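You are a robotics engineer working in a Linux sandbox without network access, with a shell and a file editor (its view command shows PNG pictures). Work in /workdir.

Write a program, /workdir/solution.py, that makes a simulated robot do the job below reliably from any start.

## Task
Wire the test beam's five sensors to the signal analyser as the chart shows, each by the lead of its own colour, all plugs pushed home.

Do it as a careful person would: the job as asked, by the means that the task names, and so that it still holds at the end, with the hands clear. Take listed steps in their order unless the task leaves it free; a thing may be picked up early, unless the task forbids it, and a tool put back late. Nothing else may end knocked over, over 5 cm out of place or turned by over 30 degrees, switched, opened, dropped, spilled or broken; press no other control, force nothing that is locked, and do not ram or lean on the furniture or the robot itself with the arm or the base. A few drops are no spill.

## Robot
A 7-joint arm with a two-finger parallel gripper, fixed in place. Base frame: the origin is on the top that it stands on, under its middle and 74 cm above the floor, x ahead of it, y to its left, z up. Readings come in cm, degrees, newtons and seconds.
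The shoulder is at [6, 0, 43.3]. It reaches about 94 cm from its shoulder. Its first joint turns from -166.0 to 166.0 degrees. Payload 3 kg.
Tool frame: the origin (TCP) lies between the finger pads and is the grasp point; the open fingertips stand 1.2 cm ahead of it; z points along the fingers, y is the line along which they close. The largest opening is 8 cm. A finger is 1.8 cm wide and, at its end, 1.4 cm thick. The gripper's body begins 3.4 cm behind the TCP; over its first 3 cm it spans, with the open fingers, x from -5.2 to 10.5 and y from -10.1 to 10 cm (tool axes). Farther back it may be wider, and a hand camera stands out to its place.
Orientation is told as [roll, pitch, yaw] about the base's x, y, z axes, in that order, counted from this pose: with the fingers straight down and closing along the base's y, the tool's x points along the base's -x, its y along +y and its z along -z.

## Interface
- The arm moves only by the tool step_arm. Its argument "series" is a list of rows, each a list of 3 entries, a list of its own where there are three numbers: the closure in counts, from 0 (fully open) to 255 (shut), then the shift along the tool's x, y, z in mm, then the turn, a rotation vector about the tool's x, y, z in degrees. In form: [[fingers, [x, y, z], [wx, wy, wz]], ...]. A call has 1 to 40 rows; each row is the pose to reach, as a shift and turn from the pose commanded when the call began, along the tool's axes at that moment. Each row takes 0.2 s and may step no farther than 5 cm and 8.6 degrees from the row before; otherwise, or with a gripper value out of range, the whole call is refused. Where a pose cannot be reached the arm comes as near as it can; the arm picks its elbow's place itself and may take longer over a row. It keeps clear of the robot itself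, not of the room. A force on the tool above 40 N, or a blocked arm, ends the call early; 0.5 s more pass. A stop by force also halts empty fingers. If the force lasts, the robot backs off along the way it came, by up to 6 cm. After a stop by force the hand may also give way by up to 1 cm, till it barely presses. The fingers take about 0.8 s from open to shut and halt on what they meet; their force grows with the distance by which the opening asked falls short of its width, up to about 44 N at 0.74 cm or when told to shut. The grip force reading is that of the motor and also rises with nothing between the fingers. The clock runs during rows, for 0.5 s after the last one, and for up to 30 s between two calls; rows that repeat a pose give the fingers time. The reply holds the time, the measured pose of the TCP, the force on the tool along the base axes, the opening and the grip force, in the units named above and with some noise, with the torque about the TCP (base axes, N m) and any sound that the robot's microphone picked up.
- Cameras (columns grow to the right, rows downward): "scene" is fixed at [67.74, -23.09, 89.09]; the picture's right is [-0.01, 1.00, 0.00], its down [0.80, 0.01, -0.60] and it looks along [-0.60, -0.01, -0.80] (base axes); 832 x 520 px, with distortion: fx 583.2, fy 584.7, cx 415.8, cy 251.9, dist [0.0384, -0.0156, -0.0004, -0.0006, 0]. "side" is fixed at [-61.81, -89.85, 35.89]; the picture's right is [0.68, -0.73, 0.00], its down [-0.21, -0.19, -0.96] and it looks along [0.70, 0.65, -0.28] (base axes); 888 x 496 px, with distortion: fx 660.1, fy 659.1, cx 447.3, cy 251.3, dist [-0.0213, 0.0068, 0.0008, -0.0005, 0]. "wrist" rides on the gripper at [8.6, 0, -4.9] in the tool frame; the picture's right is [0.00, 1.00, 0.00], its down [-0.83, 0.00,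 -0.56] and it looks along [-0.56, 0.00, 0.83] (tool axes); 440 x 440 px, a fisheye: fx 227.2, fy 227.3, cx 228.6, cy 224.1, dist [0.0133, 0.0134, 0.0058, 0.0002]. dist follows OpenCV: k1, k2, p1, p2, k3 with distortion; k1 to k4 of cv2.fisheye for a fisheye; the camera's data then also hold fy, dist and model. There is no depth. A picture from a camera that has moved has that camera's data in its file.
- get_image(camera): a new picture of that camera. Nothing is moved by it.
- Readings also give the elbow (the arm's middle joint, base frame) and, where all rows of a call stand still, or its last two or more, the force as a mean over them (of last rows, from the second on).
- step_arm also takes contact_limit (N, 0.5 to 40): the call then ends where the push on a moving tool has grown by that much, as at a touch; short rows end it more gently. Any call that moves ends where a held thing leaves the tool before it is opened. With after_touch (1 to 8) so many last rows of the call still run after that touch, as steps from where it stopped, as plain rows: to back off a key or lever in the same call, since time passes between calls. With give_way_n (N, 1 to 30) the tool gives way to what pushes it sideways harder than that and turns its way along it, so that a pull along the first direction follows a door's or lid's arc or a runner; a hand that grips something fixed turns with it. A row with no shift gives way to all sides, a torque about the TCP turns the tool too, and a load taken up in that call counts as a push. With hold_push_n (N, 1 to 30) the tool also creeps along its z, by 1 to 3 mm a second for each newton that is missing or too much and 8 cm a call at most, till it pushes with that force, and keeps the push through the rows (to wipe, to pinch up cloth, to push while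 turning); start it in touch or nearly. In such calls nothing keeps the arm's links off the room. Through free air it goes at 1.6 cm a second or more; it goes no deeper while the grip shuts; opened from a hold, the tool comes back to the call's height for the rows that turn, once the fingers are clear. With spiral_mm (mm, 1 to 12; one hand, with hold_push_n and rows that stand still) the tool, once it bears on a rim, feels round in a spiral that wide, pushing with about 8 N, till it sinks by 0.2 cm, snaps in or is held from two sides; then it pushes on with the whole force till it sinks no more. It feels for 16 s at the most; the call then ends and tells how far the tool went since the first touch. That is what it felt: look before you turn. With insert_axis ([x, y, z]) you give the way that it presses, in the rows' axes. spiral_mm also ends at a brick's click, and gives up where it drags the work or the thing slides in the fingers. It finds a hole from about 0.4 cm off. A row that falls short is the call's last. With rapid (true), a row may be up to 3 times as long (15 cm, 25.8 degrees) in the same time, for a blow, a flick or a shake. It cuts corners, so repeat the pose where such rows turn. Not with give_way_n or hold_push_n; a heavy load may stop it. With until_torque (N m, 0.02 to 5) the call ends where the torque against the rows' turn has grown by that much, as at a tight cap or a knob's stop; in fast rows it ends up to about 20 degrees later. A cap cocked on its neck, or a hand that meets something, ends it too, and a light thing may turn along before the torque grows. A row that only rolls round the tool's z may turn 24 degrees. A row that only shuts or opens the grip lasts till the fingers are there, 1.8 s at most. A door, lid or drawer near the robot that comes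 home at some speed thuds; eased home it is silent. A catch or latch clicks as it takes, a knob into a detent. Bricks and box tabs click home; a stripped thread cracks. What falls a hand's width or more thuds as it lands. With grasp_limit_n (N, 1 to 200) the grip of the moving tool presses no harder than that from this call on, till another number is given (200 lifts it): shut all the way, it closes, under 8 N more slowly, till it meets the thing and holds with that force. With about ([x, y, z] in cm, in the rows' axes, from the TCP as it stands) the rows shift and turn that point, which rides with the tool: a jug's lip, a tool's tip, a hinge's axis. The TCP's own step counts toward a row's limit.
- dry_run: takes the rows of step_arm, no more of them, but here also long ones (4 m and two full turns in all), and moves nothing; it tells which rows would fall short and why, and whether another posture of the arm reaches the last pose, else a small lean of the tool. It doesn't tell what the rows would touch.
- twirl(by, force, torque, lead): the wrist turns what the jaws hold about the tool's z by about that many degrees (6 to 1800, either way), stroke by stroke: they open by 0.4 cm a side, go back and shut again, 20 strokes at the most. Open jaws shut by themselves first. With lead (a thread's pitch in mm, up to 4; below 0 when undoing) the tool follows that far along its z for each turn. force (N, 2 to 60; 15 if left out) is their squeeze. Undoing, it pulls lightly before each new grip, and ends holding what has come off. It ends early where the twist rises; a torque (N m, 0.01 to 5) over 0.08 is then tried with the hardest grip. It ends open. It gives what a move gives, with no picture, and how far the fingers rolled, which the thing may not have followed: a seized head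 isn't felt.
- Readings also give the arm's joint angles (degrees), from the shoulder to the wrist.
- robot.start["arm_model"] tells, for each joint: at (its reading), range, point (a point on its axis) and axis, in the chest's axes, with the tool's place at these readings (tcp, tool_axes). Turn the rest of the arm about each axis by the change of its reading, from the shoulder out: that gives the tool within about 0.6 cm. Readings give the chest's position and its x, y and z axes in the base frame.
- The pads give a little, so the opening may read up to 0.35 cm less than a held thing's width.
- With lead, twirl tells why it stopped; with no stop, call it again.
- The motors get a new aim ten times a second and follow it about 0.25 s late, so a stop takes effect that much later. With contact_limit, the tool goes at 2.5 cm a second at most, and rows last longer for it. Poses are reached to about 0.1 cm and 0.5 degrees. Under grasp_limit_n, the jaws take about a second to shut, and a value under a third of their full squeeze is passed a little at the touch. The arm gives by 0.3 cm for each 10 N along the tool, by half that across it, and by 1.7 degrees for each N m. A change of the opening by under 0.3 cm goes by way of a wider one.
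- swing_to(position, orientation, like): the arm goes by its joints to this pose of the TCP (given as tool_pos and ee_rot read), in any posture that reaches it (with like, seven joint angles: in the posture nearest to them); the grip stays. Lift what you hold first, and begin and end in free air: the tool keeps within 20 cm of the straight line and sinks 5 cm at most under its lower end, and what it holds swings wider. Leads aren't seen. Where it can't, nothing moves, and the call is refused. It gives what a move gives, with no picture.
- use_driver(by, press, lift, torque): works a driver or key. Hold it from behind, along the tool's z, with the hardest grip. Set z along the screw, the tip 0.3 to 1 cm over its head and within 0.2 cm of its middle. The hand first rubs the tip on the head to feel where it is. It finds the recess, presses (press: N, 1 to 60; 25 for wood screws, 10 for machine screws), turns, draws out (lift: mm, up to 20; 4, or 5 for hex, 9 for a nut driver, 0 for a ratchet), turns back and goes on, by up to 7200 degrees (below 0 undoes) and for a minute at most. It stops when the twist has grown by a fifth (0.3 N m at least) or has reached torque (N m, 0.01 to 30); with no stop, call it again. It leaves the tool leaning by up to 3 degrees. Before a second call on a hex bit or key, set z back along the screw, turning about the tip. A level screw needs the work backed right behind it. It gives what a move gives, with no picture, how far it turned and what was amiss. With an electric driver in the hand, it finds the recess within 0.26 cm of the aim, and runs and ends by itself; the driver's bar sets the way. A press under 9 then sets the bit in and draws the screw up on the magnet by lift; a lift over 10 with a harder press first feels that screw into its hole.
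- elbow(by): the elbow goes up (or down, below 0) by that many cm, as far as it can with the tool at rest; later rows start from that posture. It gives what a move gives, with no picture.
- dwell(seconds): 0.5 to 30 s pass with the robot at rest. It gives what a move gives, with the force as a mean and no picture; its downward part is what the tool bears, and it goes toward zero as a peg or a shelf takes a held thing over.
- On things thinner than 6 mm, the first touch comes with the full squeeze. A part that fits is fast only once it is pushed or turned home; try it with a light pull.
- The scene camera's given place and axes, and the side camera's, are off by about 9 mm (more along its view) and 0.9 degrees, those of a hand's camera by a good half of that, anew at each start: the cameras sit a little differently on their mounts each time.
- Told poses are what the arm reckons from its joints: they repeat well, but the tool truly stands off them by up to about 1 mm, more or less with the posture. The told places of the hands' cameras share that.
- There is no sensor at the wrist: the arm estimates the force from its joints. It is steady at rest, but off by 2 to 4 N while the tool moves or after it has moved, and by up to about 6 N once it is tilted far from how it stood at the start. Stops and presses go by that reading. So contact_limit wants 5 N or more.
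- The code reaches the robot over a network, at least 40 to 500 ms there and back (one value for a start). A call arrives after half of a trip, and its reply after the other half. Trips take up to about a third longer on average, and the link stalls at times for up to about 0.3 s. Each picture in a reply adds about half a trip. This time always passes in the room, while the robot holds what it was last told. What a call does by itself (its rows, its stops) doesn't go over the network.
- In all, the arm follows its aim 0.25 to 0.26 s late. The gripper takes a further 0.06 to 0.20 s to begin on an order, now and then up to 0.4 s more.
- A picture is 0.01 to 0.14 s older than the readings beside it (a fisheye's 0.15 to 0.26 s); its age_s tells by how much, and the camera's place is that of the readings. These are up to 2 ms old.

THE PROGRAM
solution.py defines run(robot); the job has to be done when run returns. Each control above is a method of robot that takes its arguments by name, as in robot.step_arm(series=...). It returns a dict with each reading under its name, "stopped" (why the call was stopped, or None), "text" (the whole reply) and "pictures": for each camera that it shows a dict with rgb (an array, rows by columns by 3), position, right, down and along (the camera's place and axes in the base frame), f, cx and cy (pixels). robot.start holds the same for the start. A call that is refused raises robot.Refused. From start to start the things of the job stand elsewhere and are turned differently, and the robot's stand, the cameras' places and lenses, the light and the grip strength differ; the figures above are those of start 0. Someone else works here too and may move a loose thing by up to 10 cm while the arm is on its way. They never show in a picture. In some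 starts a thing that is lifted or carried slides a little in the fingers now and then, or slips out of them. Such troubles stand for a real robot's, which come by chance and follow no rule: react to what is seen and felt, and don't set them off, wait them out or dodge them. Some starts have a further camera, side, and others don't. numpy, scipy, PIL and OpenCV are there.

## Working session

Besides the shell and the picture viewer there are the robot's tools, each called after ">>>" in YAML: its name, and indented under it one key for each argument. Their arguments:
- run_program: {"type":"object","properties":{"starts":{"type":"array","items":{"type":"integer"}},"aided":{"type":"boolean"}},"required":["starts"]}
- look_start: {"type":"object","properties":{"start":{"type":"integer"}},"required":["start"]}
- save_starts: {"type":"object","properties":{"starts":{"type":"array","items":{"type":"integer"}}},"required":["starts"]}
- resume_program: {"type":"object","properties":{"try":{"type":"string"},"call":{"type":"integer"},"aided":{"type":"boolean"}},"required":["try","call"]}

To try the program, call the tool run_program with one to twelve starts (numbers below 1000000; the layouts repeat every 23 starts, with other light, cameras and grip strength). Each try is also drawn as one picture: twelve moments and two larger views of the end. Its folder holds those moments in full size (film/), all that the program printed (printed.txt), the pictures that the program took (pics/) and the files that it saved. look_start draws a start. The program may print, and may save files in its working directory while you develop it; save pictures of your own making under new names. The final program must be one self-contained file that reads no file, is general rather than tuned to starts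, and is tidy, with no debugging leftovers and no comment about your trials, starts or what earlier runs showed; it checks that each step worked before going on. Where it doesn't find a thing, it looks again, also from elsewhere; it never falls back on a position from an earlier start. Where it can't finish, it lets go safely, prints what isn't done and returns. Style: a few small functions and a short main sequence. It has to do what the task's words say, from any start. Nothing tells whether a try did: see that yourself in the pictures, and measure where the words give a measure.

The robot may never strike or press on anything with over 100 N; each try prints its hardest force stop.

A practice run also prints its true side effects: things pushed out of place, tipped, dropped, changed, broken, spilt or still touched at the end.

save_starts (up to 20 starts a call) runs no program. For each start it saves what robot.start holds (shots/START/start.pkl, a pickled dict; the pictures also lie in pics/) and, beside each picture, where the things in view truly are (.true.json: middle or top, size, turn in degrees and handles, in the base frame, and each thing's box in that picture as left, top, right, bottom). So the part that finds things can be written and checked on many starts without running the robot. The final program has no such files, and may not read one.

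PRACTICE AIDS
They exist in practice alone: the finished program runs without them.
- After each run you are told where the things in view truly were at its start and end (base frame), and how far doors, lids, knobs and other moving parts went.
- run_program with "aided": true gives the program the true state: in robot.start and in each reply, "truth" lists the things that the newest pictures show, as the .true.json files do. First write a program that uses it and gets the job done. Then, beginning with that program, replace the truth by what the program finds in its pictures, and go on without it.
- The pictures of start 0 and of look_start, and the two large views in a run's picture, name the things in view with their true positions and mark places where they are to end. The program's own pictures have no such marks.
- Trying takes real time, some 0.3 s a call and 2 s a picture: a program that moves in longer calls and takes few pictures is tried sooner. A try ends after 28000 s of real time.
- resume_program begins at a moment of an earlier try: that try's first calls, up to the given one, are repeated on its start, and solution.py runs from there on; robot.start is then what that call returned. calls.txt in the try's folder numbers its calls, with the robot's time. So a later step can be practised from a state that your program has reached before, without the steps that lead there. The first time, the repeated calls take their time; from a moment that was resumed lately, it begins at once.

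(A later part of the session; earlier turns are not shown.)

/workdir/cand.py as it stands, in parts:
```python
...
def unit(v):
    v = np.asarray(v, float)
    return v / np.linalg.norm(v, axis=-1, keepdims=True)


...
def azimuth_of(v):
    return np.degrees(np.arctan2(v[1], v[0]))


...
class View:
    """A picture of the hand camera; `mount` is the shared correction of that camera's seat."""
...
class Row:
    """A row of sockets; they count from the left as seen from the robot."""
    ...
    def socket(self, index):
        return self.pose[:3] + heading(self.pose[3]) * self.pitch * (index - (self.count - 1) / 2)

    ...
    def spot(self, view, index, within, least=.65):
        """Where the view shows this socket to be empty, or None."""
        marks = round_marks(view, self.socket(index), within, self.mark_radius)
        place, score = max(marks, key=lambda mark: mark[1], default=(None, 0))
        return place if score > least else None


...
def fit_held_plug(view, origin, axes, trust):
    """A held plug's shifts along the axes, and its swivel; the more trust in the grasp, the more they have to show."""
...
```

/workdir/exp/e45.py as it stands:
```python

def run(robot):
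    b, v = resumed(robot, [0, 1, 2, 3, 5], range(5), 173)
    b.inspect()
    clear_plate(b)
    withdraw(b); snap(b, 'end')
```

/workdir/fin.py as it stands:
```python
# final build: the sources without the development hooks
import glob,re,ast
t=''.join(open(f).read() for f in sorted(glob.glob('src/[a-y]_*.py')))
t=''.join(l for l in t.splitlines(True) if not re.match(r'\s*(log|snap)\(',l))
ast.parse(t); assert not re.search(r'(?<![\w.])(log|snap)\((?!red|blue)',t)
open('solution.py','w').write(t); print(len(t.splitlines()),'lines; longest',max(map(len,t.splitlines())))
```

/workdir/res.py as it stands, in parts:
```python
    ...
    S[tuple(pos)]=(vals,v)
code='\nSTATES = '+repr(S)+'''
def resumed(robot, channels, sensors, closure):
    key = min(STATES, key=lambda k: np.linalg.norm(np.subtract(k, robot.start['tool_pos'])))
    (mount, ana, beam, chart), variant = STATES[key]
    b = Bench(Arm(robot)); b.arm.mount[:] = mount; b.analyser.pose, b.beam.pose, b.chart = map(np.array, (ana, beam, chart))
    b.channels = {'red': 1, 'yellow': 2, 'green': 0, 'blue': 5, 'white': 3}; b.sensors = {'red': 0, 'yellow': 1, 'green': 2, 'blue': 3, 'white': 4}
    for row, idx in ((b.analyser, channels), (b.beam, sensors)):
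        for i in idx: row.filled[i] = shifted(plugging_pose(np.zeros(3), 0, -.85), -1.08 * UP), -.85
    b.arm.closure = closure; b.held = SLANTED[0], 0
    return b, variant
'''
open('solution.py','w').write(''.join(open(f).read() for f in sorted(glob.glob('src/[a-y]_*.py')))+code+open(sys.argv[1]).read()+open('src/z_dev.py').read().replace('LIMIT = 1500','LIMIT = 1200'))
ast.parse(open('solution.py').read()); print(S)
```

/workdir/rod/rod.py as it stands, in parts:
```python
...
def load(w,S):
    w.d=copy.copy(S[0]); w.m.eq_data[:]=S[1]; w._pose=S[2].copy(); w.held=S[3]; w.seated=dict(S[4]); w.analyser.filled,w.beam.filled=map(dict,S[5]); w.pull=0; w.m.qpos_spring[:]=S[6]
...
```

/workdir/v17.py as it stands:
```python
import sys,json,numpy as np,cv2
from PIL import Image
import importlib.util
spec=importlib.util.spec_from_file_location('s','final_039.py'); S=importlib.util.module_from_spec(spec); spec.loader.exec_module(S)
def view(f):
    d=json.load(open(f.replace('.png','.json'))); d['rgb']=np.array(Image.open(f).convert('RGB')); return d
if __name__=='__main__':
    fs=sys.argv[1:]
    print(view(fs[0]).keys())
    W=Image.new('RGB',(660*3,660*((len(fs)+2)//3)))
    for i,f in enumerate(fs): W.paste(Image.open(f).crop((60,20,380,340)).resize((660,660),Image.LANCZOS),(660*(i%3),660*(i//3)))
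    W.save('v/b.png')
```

>>> run_program:
  starts: [2060,2068,2003,2023]

```text
start 2060: the program ran to its end; ended at 778 s after 302 calls; force stops 0; side effects: none; picture: runs/040_start2060/film.png
truly, at the start (base frame, cm): red lead middle [-7.1, -31.8, 0.3]; red plug middle [-8.8, -18.9, 0.7], turned 180.0 degrees; red plug middle [-4.8, -18.9, 0.7], turned 0.0 degrees; yellow lead middle [9.3, -60.9, 0.3]; yellow plug middle [-3.6, -62.9, 0.7], turned -90.0 degrees; yellow plug middle [-3.6, -58.9, 0.7], turned 90.0 degrees; green lead middle [0.0, -31.9, 0.3]; green plug middle [-2.0, -18.9, 0.7], turned 180.0 degrees; green plug middle [1.9, -18.9, 0.7], turned 0.0 degrees; blue lead middle [14.6, -50.4, 0.3]; blue plug middle [2.5, -55.2, 0.7], turned -77.0 degrees; blue plug middle [1.7, -51.3, 0.7], turned 103.0 degrees; white lead middle [7.1, -31.8, 0.3]; white plug middle [4.8, -18.9, 0.7], turned 180.0 degrees; white plug middle [8.8, -18.9, 0.7], turned 0.0 degrees; signal analyser middle [22.2, -24.3, 2.6], turned -88.0 degrees
truly, at the end (base frame, cm): red lead middle [21.4, -5.0, 7.6]; red plug middle [22.0, -18.3, 6.5], turned 170.0 degrees; red plug middle [22.5, 13.0, 6.9], turned 134.0 degrees; yellow lead middle [21.7, -8.9, 7.1]; yellow plug middle [22.1, -22.3, 6.5], turned 162.0 degrees; yellow plug middle [22.5, 8.2, 6.9], turned 63.0 degrees; green lead middle [24.4, -6.9, 6.4]; green plug middle [21.9, -14.3, 6.5], turned 173.0 degrees; green plug middle [22.5, 3.4, 6.9], turned 120.0 degrees; blue lead middle [22.9, -19.6, 8.4]; blue plug middle [22.5, -34.3, 6.5], turned 166.0 degrees; blue plug middle [22.5, -1.4, 6.9], turned 59.0 degrees; white lead middle [24.5, -19.5, 7.0]; white plug middle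 [22.3, -26.3, 6.5], turned 168.0 degrees; white plug middle [22.5, -6.2, 6.9], turned 62.0 degrees; signal analyser middle [22.2, -24.3, 2.6], turned -88.0 degrees
truly, parts that move: desk lamp switch slides from 0 (shut) to 2 (open) mm: -0 at the start, -0 to -0 on the way, -0 at the end
A step did not work: the white plug was hemmed in.
All five sensors are wired.

start 2068: the program ran to its end; ended at 696 s after 275 calls; force stops 0; side effects: none; picture: runs/040_start2068/film.png
truly, at the start (base frame, cm): red lead middle [-7.1, -31.8, 0.3]; red plug middle [-8.8, -18.9, 0.7], turned 180.0 degrees; red plug middle [-4.8, -18.9, 0.7], turned 0.0 degrees; yellow lead middle [9.3, -61.2, 0.5]; yellow plug middle [-3.6, -62.9, 0.7], turned -90.0 degrees; yellow plug middle [-3.6, -58.8, 0.7], turned -90.0 degrees; green lead middle [0.0, -31.9, 0.3]; green plug middle [-2.0, -18.9, 0.7], turned 180.0 degrees; green plug middle [1.9, -18.9, 0.7], turned 0.0 degrees; blue lead middle [17.1, -59.6, 0.3]; blue plug middle [4.6, -55.8, 0.7], turned -116.0 degrees; blue plug middle [6.3, -52.2, 0.7], turned 64.0 degrees; white lead middle [7.1, -31.8, 0.3]; white plug middle [4.8, -18.9, 0.7], turned 180.0 degrees; white plug middle [8.8, -18.9, 0.7], turned 0.0 degrees; signal analyser middle [23.5, -26.7, 2.6], turned -81.0 degrees
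truly, at the end (base frame, cm): red lead middle [21.8, -5.5, 7.4]; red plug middle [22.5, -20.8, 6.5], turned 175.0 degrees; red plug middle [22.5, 13.0, 6.9], turned 87.0 degrees; yellow lead middle [22.2, -10.0, 7.6]; yellow plug middle [23.2, -24.8, 6.5], turned 176.0 degrees; yellow plug middle [22.5, 8.2, 6.9], turned 75.0 degrees; green lead middle [24.0, -8.4, 5.8]; green plug middle [21.9, -16.8, 6.5], turned -178.0 degrees; green plug middle [22.5, 3.4, 6.9], turned 149.0 degrees; blue lead middle [24.2, -20.5, 8.9]; blue plug middle [25.0, -36.5, 6.6], turned 164.0 degrees; blue plug middle [22.5, -1.4, 6.9], turned 59.0 degrees; white lead middle [25.2, -20.3, 7.0]; white plug middle [23.8, -28.7, 6.5], turned 171.0 degrees; white plug middle [22.5, -6.2, 6.9], turned 61.0 degrees; signal analyser middle [23.5, -26.7, 2.6], turned -81.0 degrees
truly, parts that move: desk lamp switch slides from 0 (shut) to 2 (open) mm: -0 at the start, -0 to -0 on the way, -0 at the end
All five sensors are wired.

start 2003: the program ran to its end; ended at 787 s after 291 calls; force stops 0; side effects: none; picture: runs/040_start2003/film.png
truly, at the start (base frame, cm): red lead middle [-7.2, -32.1, 0.3]; red plug middle [-8.9, -19.2, 0.7], turned 180.0 degrees; red plug middle [-4.9, -19.2, 0.7], turned 0.0 degrees; yellow lead middle [15.2, -61.5, 0.3]; yellow plug middle [2.2, -63.1, 0.7], turned -92.0 degrees; yellow plug middle [2.4, -59.1, 0.7], turned 88.0 degrees; green lead middle [0.0, -31.9, 0.3]; green plug middle [-2.0, -18.9, 0.7], turned 180.0 degrees; green plug middle [2.0, -18.9, 0.7], turned 0.0 degrees; blue lead middle [12.0, -52.9, 0.3]; blue plug middle [-0.9, -55.0, 0.7], turned -89.0 degrees; blue plug middle [-0.9, -51.1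, 0.7], turned 91.0 degrees; white lead middle [7.1, -31.8, 0.3]; white plug middle [4.8, -18.9, 0.7], turned 180.0 degrees; white plug middle [8.8, -18.9, 0.7], turned 0.0 degrees; signal analyser middle [22.7, -25.5, 2.6], turned -89.0 degrees
truly, at the end (base frame, cm): red lead middle [21.7, -5.5, 7.8]; red plug middle [22.5, -19.5, 6.5], turned 167.0 degrees; red plug middle [22.5, 13.0, 6.9], turned 145.0 degrees; yellow lead middle [22.0, -9.6, 7.3]; yellow plug middle [22.7, -23.6, 6.6], turned 174.0 degrees; yellow plug middle [22.5, 8.2, 6.9], turned 121.0 degrees; green lead middle [24.6, -6.8, 5.4]; green plug middle [22.4, -15.5, 6.5], turned 174.0 degrees; green plug middle [22.5, 3.4, 6.9], turned 58.0 degrees; blue lead middle [23.3, -20.3, 8.7]; blue plug middle [22.9, -35.5, 6.5], turned 168.0 degrees; blue plug middle [22.5, -1.4, 6.9], turned 133.0 degrees; white lead middle [24.7, -20.0, 7.0]; white plug middle [22.7, -27.6, 6.5], turned 171.0 degrees; white plug middle [22.5, -6.2, 6.9], turned 46.0 degrees; signal analyser middle [22.7, -25.5, 2.6], turned -89.0 degrees
truly, parts that move: desk lamp switch slides from 0 (shut) to 2 (open) mm: -0 at the start, -0 to -0 on the way, -0 at the end
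A step did not work: the white plug was hemmed in.
All five sensors are wired.

start 2023: the program ran to its end; ended at 731 s after 289 calls; force stops 0; side effects: none; picture: runs/040_start2023/film.png
truly, at the start (base frame, cm): red lead middle [-7.1, -31.8, 0.3]; red plug middle [-8.8, -18.9, 0.7], turned 180.0 degrees; red plug middle [-4.8, -18.9, 0.7], turned 0.0 degrees; yellow lead middle [9.3, -60.9, 0.3]; yellow plug middle [-3.6, -62.9, 0.7], turned -90.0 degrees; yellow plug middle [-3.6, -58.9, 0.7], turned 90.0 degrees; green lead middle [0.0, -31.9, 0.3]; green plug middle [-2.0, -18.9, 0.7], turned 180.0 degrees; green plug middle [1.9, -18.9, 0.7], turned 0.0 degrees; blue lead middle [15.2, -50.6, 0.3]; blue plug middle [3.7, -56.6, 0.7], turned -71.0 degrees; blue plug middle [2.4, -52.9, 0.7], turned 109.0 degrees; white lead middle [7.1, -29.8, 0.3]; white plug middle [5.0, -16.9, 0.7], turned 179.0 degrees; white plug middle [8.9, -17.0, 0.7], turned 0.0 degrees; signal analyser middle [23.3, -24.5, 2.6], turned -89.0 degrees
truly, at the end (base frame, cm): red lead middle [21.8, -4.9, 7.5]; red plug middle [23.2, -18.5, 6.6], turned 157.0 degrees; red plug middle [22.5, 13.0, 6.9], turned 74.0 degrees; yellow lead middle [22.2, -9.0, 7.1]; yellow plug middle [23.3, -22.5, 6.5], turned 167.0 degrees; yellow plug middle [22.5, 8.2, 6.9], turned 90.0 degrees; green lead middle [24.5, -7.1, 6.6]; green plug middle [23.1, -14.5, 6.5], turned 164.0 degrees; green plug middle [22.5, 3.4, 6.9], turned 138.0 degrees; blue lead middle [24.1, -19.7, 8.2]; blue plug middle [23.5, -34.5, 6.5], turned -178.0 degrees; blue plug middle [22.5, -1.4, 6.9], turned 135.0 degrees; white lead middle [25.1, -19.6, 7.0]; white plug middle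 [23.4, -26.5, 6.5], turned 160.0 degrees; white plug middle [22.5, -6.2, 6.9], turned 75.0 degrees; signal analyser middle [23.3, -24.5, 2.6], turned -89.0 degrees
truly, parts that move: desk lamp switch slides from 0 (shut) to 2 (open) mm: -0 at the start, -0 to -0 on the way, -0 at the end
A step did not work: the white plug was hemmed in.
All five sensors are wired.
```

```bash
cd /workdir && grep -h -A3 "error" runs/040_*/log.txt | grep -E "error|pushed" | head -24; cat > k15.py <<'E'
import pickle,os,glob,numpy as np
from v17 import view
import cand as S
np.set_printoptions(suppress=True,precision=2,linewidth=200)
I={r[-4:]:(r,m,a,b) for r,m,a,b,c,ins in pickle.load(open('insp.pkl','rb'))}
class A: pass
def tool(d):
    r,dn,al=(np.array(d[k]) for k in('right','down','along'))
    C=np.array([[0,1,0],[-.829,0,-.559],[-.559,0,.829]]).T
    R=np.column_stack([r,dn,al])@C.T
    return np.array(d['position'])-R@[8.6,0,-4.9],R
for key,ns in {'2068':(48,127,183,243,303,309,318,359,365),'2003':(49,112,169,226,299,305,314),'2023':(48,110,167,238,245,254)}.items():
    r,m,a,b=I[key]; row=S.Row(6,4.,5.2,1.3); row.pose=a
    for n in ns:
        d=view(f'{r}/pics/{n:03d}_wrist.png'); v=S.View(d,m); p,R=tool(d)
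        axes=S.unit([[1,0,1],[0,1,0],[1,0,-1]])@R.T
        i=int(np.argmin([np.linalg.norm((row.socket(k)-p)[:2]) for k in range(6)]))
        s=row.spot(v,i,.6,.6); h=S.unit(axes[2]*[1,1,0]); side=np.cross([0,0,1],h)
        print(key,n,'ch',i+1,'az %.0f'%S.azimuth_of(h),'socket-tcp',np.array([(row.socket(i)-p)@h,(row.socket(i)-p)@side]),'seen-model',None if s is None else np.array([(s-row.socket(i))@h,(s-row.socket(i))@side]),'fit',S.fit_held_plug(v,p-.85*axes[2],axes,1))
E
python k15.py
```

```text
[89 c36 p9] error 0.02 0.0 0.0
[98 c39 p9] pushed [ 0.05  0.06 -1.  ] [0.5, 2.3, -2.7] True
[157 c62 p12] error -0.33 -0.04 -2.5
[167 c65 p12] pushed [ 0.06  0.11 -1.4 ] [2.1, 0.9, -3.2] True
[226 c85 p15] error -0.04 0.02 -1.0
[235 c88 p15] pushed [ 0.04  0.07 -0.99] [-0.4, 1.9, -2.3] True
[293 c111 p18] error -0.28 0.02 -1.0
[302 c114 p18] pushed [ 0.05  0.1  -1.03] [-0.8, 2.1, -2.5] True
[360 c134 p21] error -0.13 0.08 0.5
[369 c137 p21] pushed [ 0.04  0.08 -1.01] [1.1, 1.3, -2.4] True
[426 c160 p24] error -0.18 0.02 0.0
[436 c163 p24] pushed [ 0.    0.08 -1.07] [-0.1, 2.3, -2.3] True
[547 c203 p29] error 0.1 0.02 2.0
[556 c206 p29] pushed [ 0.04  0.09 -1.  ] [0.4, 1.3, -1.1] True
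[615 c229 p32] error -0.19 -0.02 -1.5
[632 c233 p32] pushed [ 0.04  0.16 -1.02] [2.0, 4.2, -2.4] True
[688 c253 p35] error -0.14 0.0 2.0
[698 c256 p35] pushed [ 0.02  0.09 -0.99] [0.0, 1.3, -2.8] True
[754 c278 p38] error -0.22 0.0 0.0
[764 c281 p38] pushed [ 0.01  0.12 -1.07] [-0.9, 5.2, -2.6] True
[85 c36 p9] error 0.04 0.08 -1.0
[93 c39 p9] pushed [-0.01  0.08 -1.1 ] [-0.4, -0.5, 0.1] True
[147 c62 p12] error -0.07 0.11 -1.5
[156 c65 p12] pushed [-0.01  0.08 -1.14] [0.6, 0.0, 0.8] True
2068 48 ch 1 az 9 socket-tcp [0.59 0.05] seen-model [ 0.05 -0.03] fit [ 0.41 -0.01  0.51 11.  ]
2068 127 ch 2 az -1 socket-tcp [0.69 0.07] seen-model [ 0.03 -0.05] fit [ 0.04  0.01  0.08 -0.5 ]
2068 183 ch 3 az -1 socket-tcp [0.59 0.01] seen-model [ 0.05 -0.05] fit [ 0.02  0.03  0.15 -2.5 ]
2068 243 ch 4 az -6 socket-tcp [0.74 0.12] seen-model [ 0.06 -0.03] fit [ 0.14  0.06  0.15 -1.5 ]
2068 303 ch 6 az -11 socket-tcp [0.73 0.02] seen-model [ 0.04 -0.04] fit [-0.01  0.03  0.04  0.  ]
2068 309 ch 6 az -11 socket-tcp [-1.    0.12] seen-model [ 0.05 -0.01] fit [ 0.27 -0.02  0.43  8.  ]
2068 318 ch 6 az -13 socket-tcp [ 0.11 -0.57] seen-model [ 0.1  -0.03] fit [ 0.07 -0.01  0.09 -6.  ]
2068 359 ch 6 az -11 socket-tcp [0.64 0.08] seen-model [ 0.04 -0.04] fit [ 0.5  -0.02  0.41 11.  ]
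2068 365 ch 6 az -11 socket-tcp [-1.01  0.09] seen-model [ 0.04 -0.02] fit [ 0.32 -0.01  0.19  6.5 ]
2003 49 ch 1 az 1 socket-tcp [0.53 0.12] seen-model [0.04 0.05] fit [ 0.11 -0.01  0.04 -1.  ]
2003 112 ch 2 az -8 socket-tcp [0.63 0.13] seen-model [0.01 0.03] fit [ 0.1   0.04  0.11 -0.5 ]
2003 169 ch 3 az -8 socket-tcp [0.51 0.05] seen-model [0.01 0.05] fit [-0.13 -0.04  0.08 -1.5 ]
2003 226 ch 6 az 180 socket-tcp [-8.89 -5.44] seen-model [0.05 0.12] fit [ -0.62  -0.09  -0.07 -27.5 ]
2003 299 ch 6 az -14 socket-tcp [0.63 0.02] seen-model [0.02 0.04] fit [ 0.04 -0.02  0.04  0.  ]
2003 305 ch 6 az -13 socket-tcp [-0.87  0.04] seen-model [-0.13  0.07] fit [ 0.28 -0.09  0.45  7.  ]
2003 314 ch 6 az -14 socket-tcp [ 0.44 -0.3 ] seen-model [-0.09  0.08] fit [ 0.23 -0.06  0.34  0.  ]
2023 48 ch 1 az 1 socket-tcp [0.41 0.1 ] seen-model [0.01 0.01] fit [ 0.14  0.03  0.06 -4.  ]
2023 110 ch 2 az -9 socket-tcp [ 0.59 -0.04] seen-model [-0.01 -0.  ] fit [ 0.08  0.05  0.08 -2.  ]
2023 167 ch 3 az -9 socket-tcp [0.55 0.02] seen-model [0.01 0.  ] fit [ 0.08  0.02 -0.13 -0.5 ]
2023 238 ch 4 az -9 socket-tcp [ 0.46 -0.02] seen-model [-0.01 -0.01] fit [ 0.13  0.06 -0.11  0.  ]
2023 245 ch 4 az -9 socket-tcp [-0.99  0.06] seen-model [0.03 0.03] fit [ 0.26 -0.02  0.23  2.  ]
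2023 254 ch 4 az -9 socket-tcp [-0.48  0.56] seen-model [0.11 0.04] fit [  0.08  -0.04  -0.06 -20.5 ]
```

```bash
cd /workdir && cat > res2.py <<'E'
# res2.py expfile start -> solution.py for a resumed experiment on a run of the final build
import sys,glob,ast,pickle,re
o=[o for o in pickle.load(open('insp.pkl','rb')) if o[0].endswith(sys.argv[2])][0]
S={(0,0,0):([x.tolist() for x in o[1:5]],[])}
t=open('res.py').read(); code='\nSTATES = '+repr(S)+t[t.index("+'''\ndef resumed")+4:t.index("'''\nopen(")]
open('solution.py','w').write(''.join(open(f).read() for f in sorted(glob.glob('src/[a-y]_*.py')))+code+open(sys.argv[1]).read()+open('src/z_dev.py').read())
ast.parse(open('solution.py').read()); print(S)
E
python res2.py exp/e45.py 2060
```

```text
{(0, 0, 0): ([[0.4973663644384577, 0.26695602141504904, -0.09979217951344412, -0.3154165632042239, -0.1664401813967272, -0.06401026308502111], [22.2159055056269, -24.322849561405782, 5.233187810890676, -88.26355936527382], [22.558414493798274, 3.476856872861076, 5.644849442435177, -90.02391777732726], [37.5625, -3.25, -10.125]], [])}
```

>>> resume_program:
  try: "039_start2060"
  call: 399

```text
start 2060: the program ran to its end; ended at 1069 s after 44 calls; force stops 1, the hardest at 40 N; side effects: none; picture: runs/041_start2060/film.png
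truly, at the start (base frame, cm): red lead middle [-7.1, -31.8, 0.3]; red plug middle [-8.8, -18.9, 0.7], turned 180.0 degrees; red plug middle [-4.8, -18.9, 0.7], turned 0.0 degrees; yellow lead middle [9.3, -60.9, 0.3]; yellow plug middle [-3.6, -62.9, 0.7], turned -90.0 degrees; yellow plug middle [-3.6, -58.9, 0.7], turned 90.0 degrees; green lead middle [0.0, -31.9, 0.3]; green plug middle [-2.0, -18.9, 0.7], turned 180.0 degrees; green plug middle [1.9, -18.9, 0.7], turned 0.0 degrees; blue lead middle [14.6, -50.4, 0.3]; blue plug middle [2.5, -55.2, 0.7], turned -77.0 degrees; blue plug middle [1.7, -51.3, 0.7], turned 103.0 degrees; white lead middle [7.1, -31.8, 0.3]; white plug middle [4.8, -18.9, 0.7], turned 180.0 degrees; white plug middle [8.8, -18.9, 0.7], turned 0.0 degrees; signal analyser middle [22.2, -24.3, 2.6], turned -88.0 degrees
truly, at the end (base frame, cm): red lead middle [21.4, -4.6, 7.1]; red plug middle [22.0, -18.3, 6.5], turned 170.0 degrees; red plug middle [22.5, 13.0, 6.9], turned 66.0 degrees; yellow lead middle [19.9, -6.2, 8.3]; yellow plug middle [22.1, -22.3, 6.5], turned 159.0 degrees; yellow plug middle [22.5, 8.2, 6.9], turned 149.0 degrees; green lead middle [24.2, -7.3, 5.9]; green plug middle [21.9, -14.3, 6.5], turned 169.0 degrees; green plug middle [22.5, 3.4, 6.9], turned 156.0 degrees; blue lead middle [23.8, -20.1, 8.0]; blue plug middle [22.5, -34.3, 6.5], turned 166.0 degrees; blue plug middle [22.5, -1.4, 6.9], turned 159.0 degrees; white lead middle [24.3, -20.5, 7.3]; white plug middle [22.2, -26.3, 6.5], turned 172.0 degrees; white plug middle [22.5, -6.2, 6.9], turned 168.0 degrees; signal analyser middle [22.2, -24.3, 2.6], turned -88.0 degrees
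truly, parts that move: desk lamp switch slides from 0 (shut) to 2 (open) mm: -0 at the start, -0 to -0 on the way, -0 at the end
```

```bash
cd /workdir; cat runs/041_start2060/log.txt; cut -c1-200 runs/041_start2060/moves.txt | grep -i "stopped"; python fin.py && rm -rf src_042 && cp -r src src_042 && cp solution.py final_042.py && diff final_039.py solution.py; grep -nE "open\(|truth|pickle|log\(|snap\(" solution.py; ls runs | grep -E "start21(0[4-9]|1[0-5])"
```

```text
[985 c6 p2] on plate yellow
[1045 c34 p2] pressed [-0.   -0.03 -0.08] [-0.5, 2.5, 1.3] stopped in row 5: the force on the tool changed by as much as was asked; the commanded pose now lies on the row's line, as far along as the tool got
[1064 c43 p4] on plate None
[1069 c44 p4] real 2998.09
34 step_arm {'contact_limit': 17} 1045.0 [23.41, 8.25, 7.64] [-0.1, -45.7, 179.9] [-0.5, 2.5, 1.3] 1.28 [-110, -40, 140, 153, 54, 59, -206] stopped in row 5: the force on the tool changed by as much a
1282 lines; longest 120
11c11
< from scipy.ndimage import maximum_filter
---
> from scipy.ndimage import maximum_filter, median_filter
640,642c640,642
< # The front edge of the dark plate that the robot stands on
< PLATE_PROFILE = np.r_[np.linspace([13.9, 0, 10], [14.7, 0, 10], 9), np.linspace([14.7, 0, 9.7], [14.7, 0, 7.7], 7)]
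< PLATE_EDGE = PLATE_PROFILE[:, None] + np.linspace([0, -12.4, 0], [0, 6, 0], 185)
---
> # The dark plate that the robot stands on: points on its top, and on its front face
> PLATE_TOP = grid(np.arange(13.5, 14.3, .2), np.arange(-12, 6, .2), [10])[:, :, 0]
> PLATE_FACE = grid([14.7], np.arange(-12.3, 6, .1), np.arange(6.7, 9.8, .3))[0]
646,650c646,650
<     """The colour of a lead that the view shows before the plate's edge, or None."""
<     rgb = view.sample(PLATE_EDGE)
<     plate = np.percentile(rgb[:6], 82, (0, 1))
<     lead = rgb[((rgb + 6) / (plate + 6)).max(2) > 1.6]
<     if len(lead) < 15:
---
>     """The colour of a lead that the view shows before the plate's face, or None."""
>     rgb = view.sample(PLATE_FACE)
>     face = median_filter(rgb, (81, 1, 1), mode='nearest')
>     lead = rgb[((rgb + 6) / (face + 6)).max(2) > 2.1]
>     if len(lead) < 6:
652c652,653
<     return list(TINTS)[tint_gaps([np.median(tint(lead), 0) - tint(plate)]).argmin()]
---
>     grey = np.median(tint(view.sample(PLATE_TOP)), (0, 1))
>     return list(TINTS)[tint_gaps([np.median(tint(lead), 0) - grey]).argmin()]
1259c1260
<     for _ in range(3):
---
>     for _ in range(5):
245:# log(red / green) and log(blue / green), less those of the table top
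253:    logs = np.log(np.asarray(rgb, np.float32) + 6)
294:            brighter = np.log((blur(red, .5) + 6) / (cv2.medianBlur(red.astype(np.uint8), 61) + 6.))
380:    image = np.log(blur(view.rgb, .5) + 12)
```

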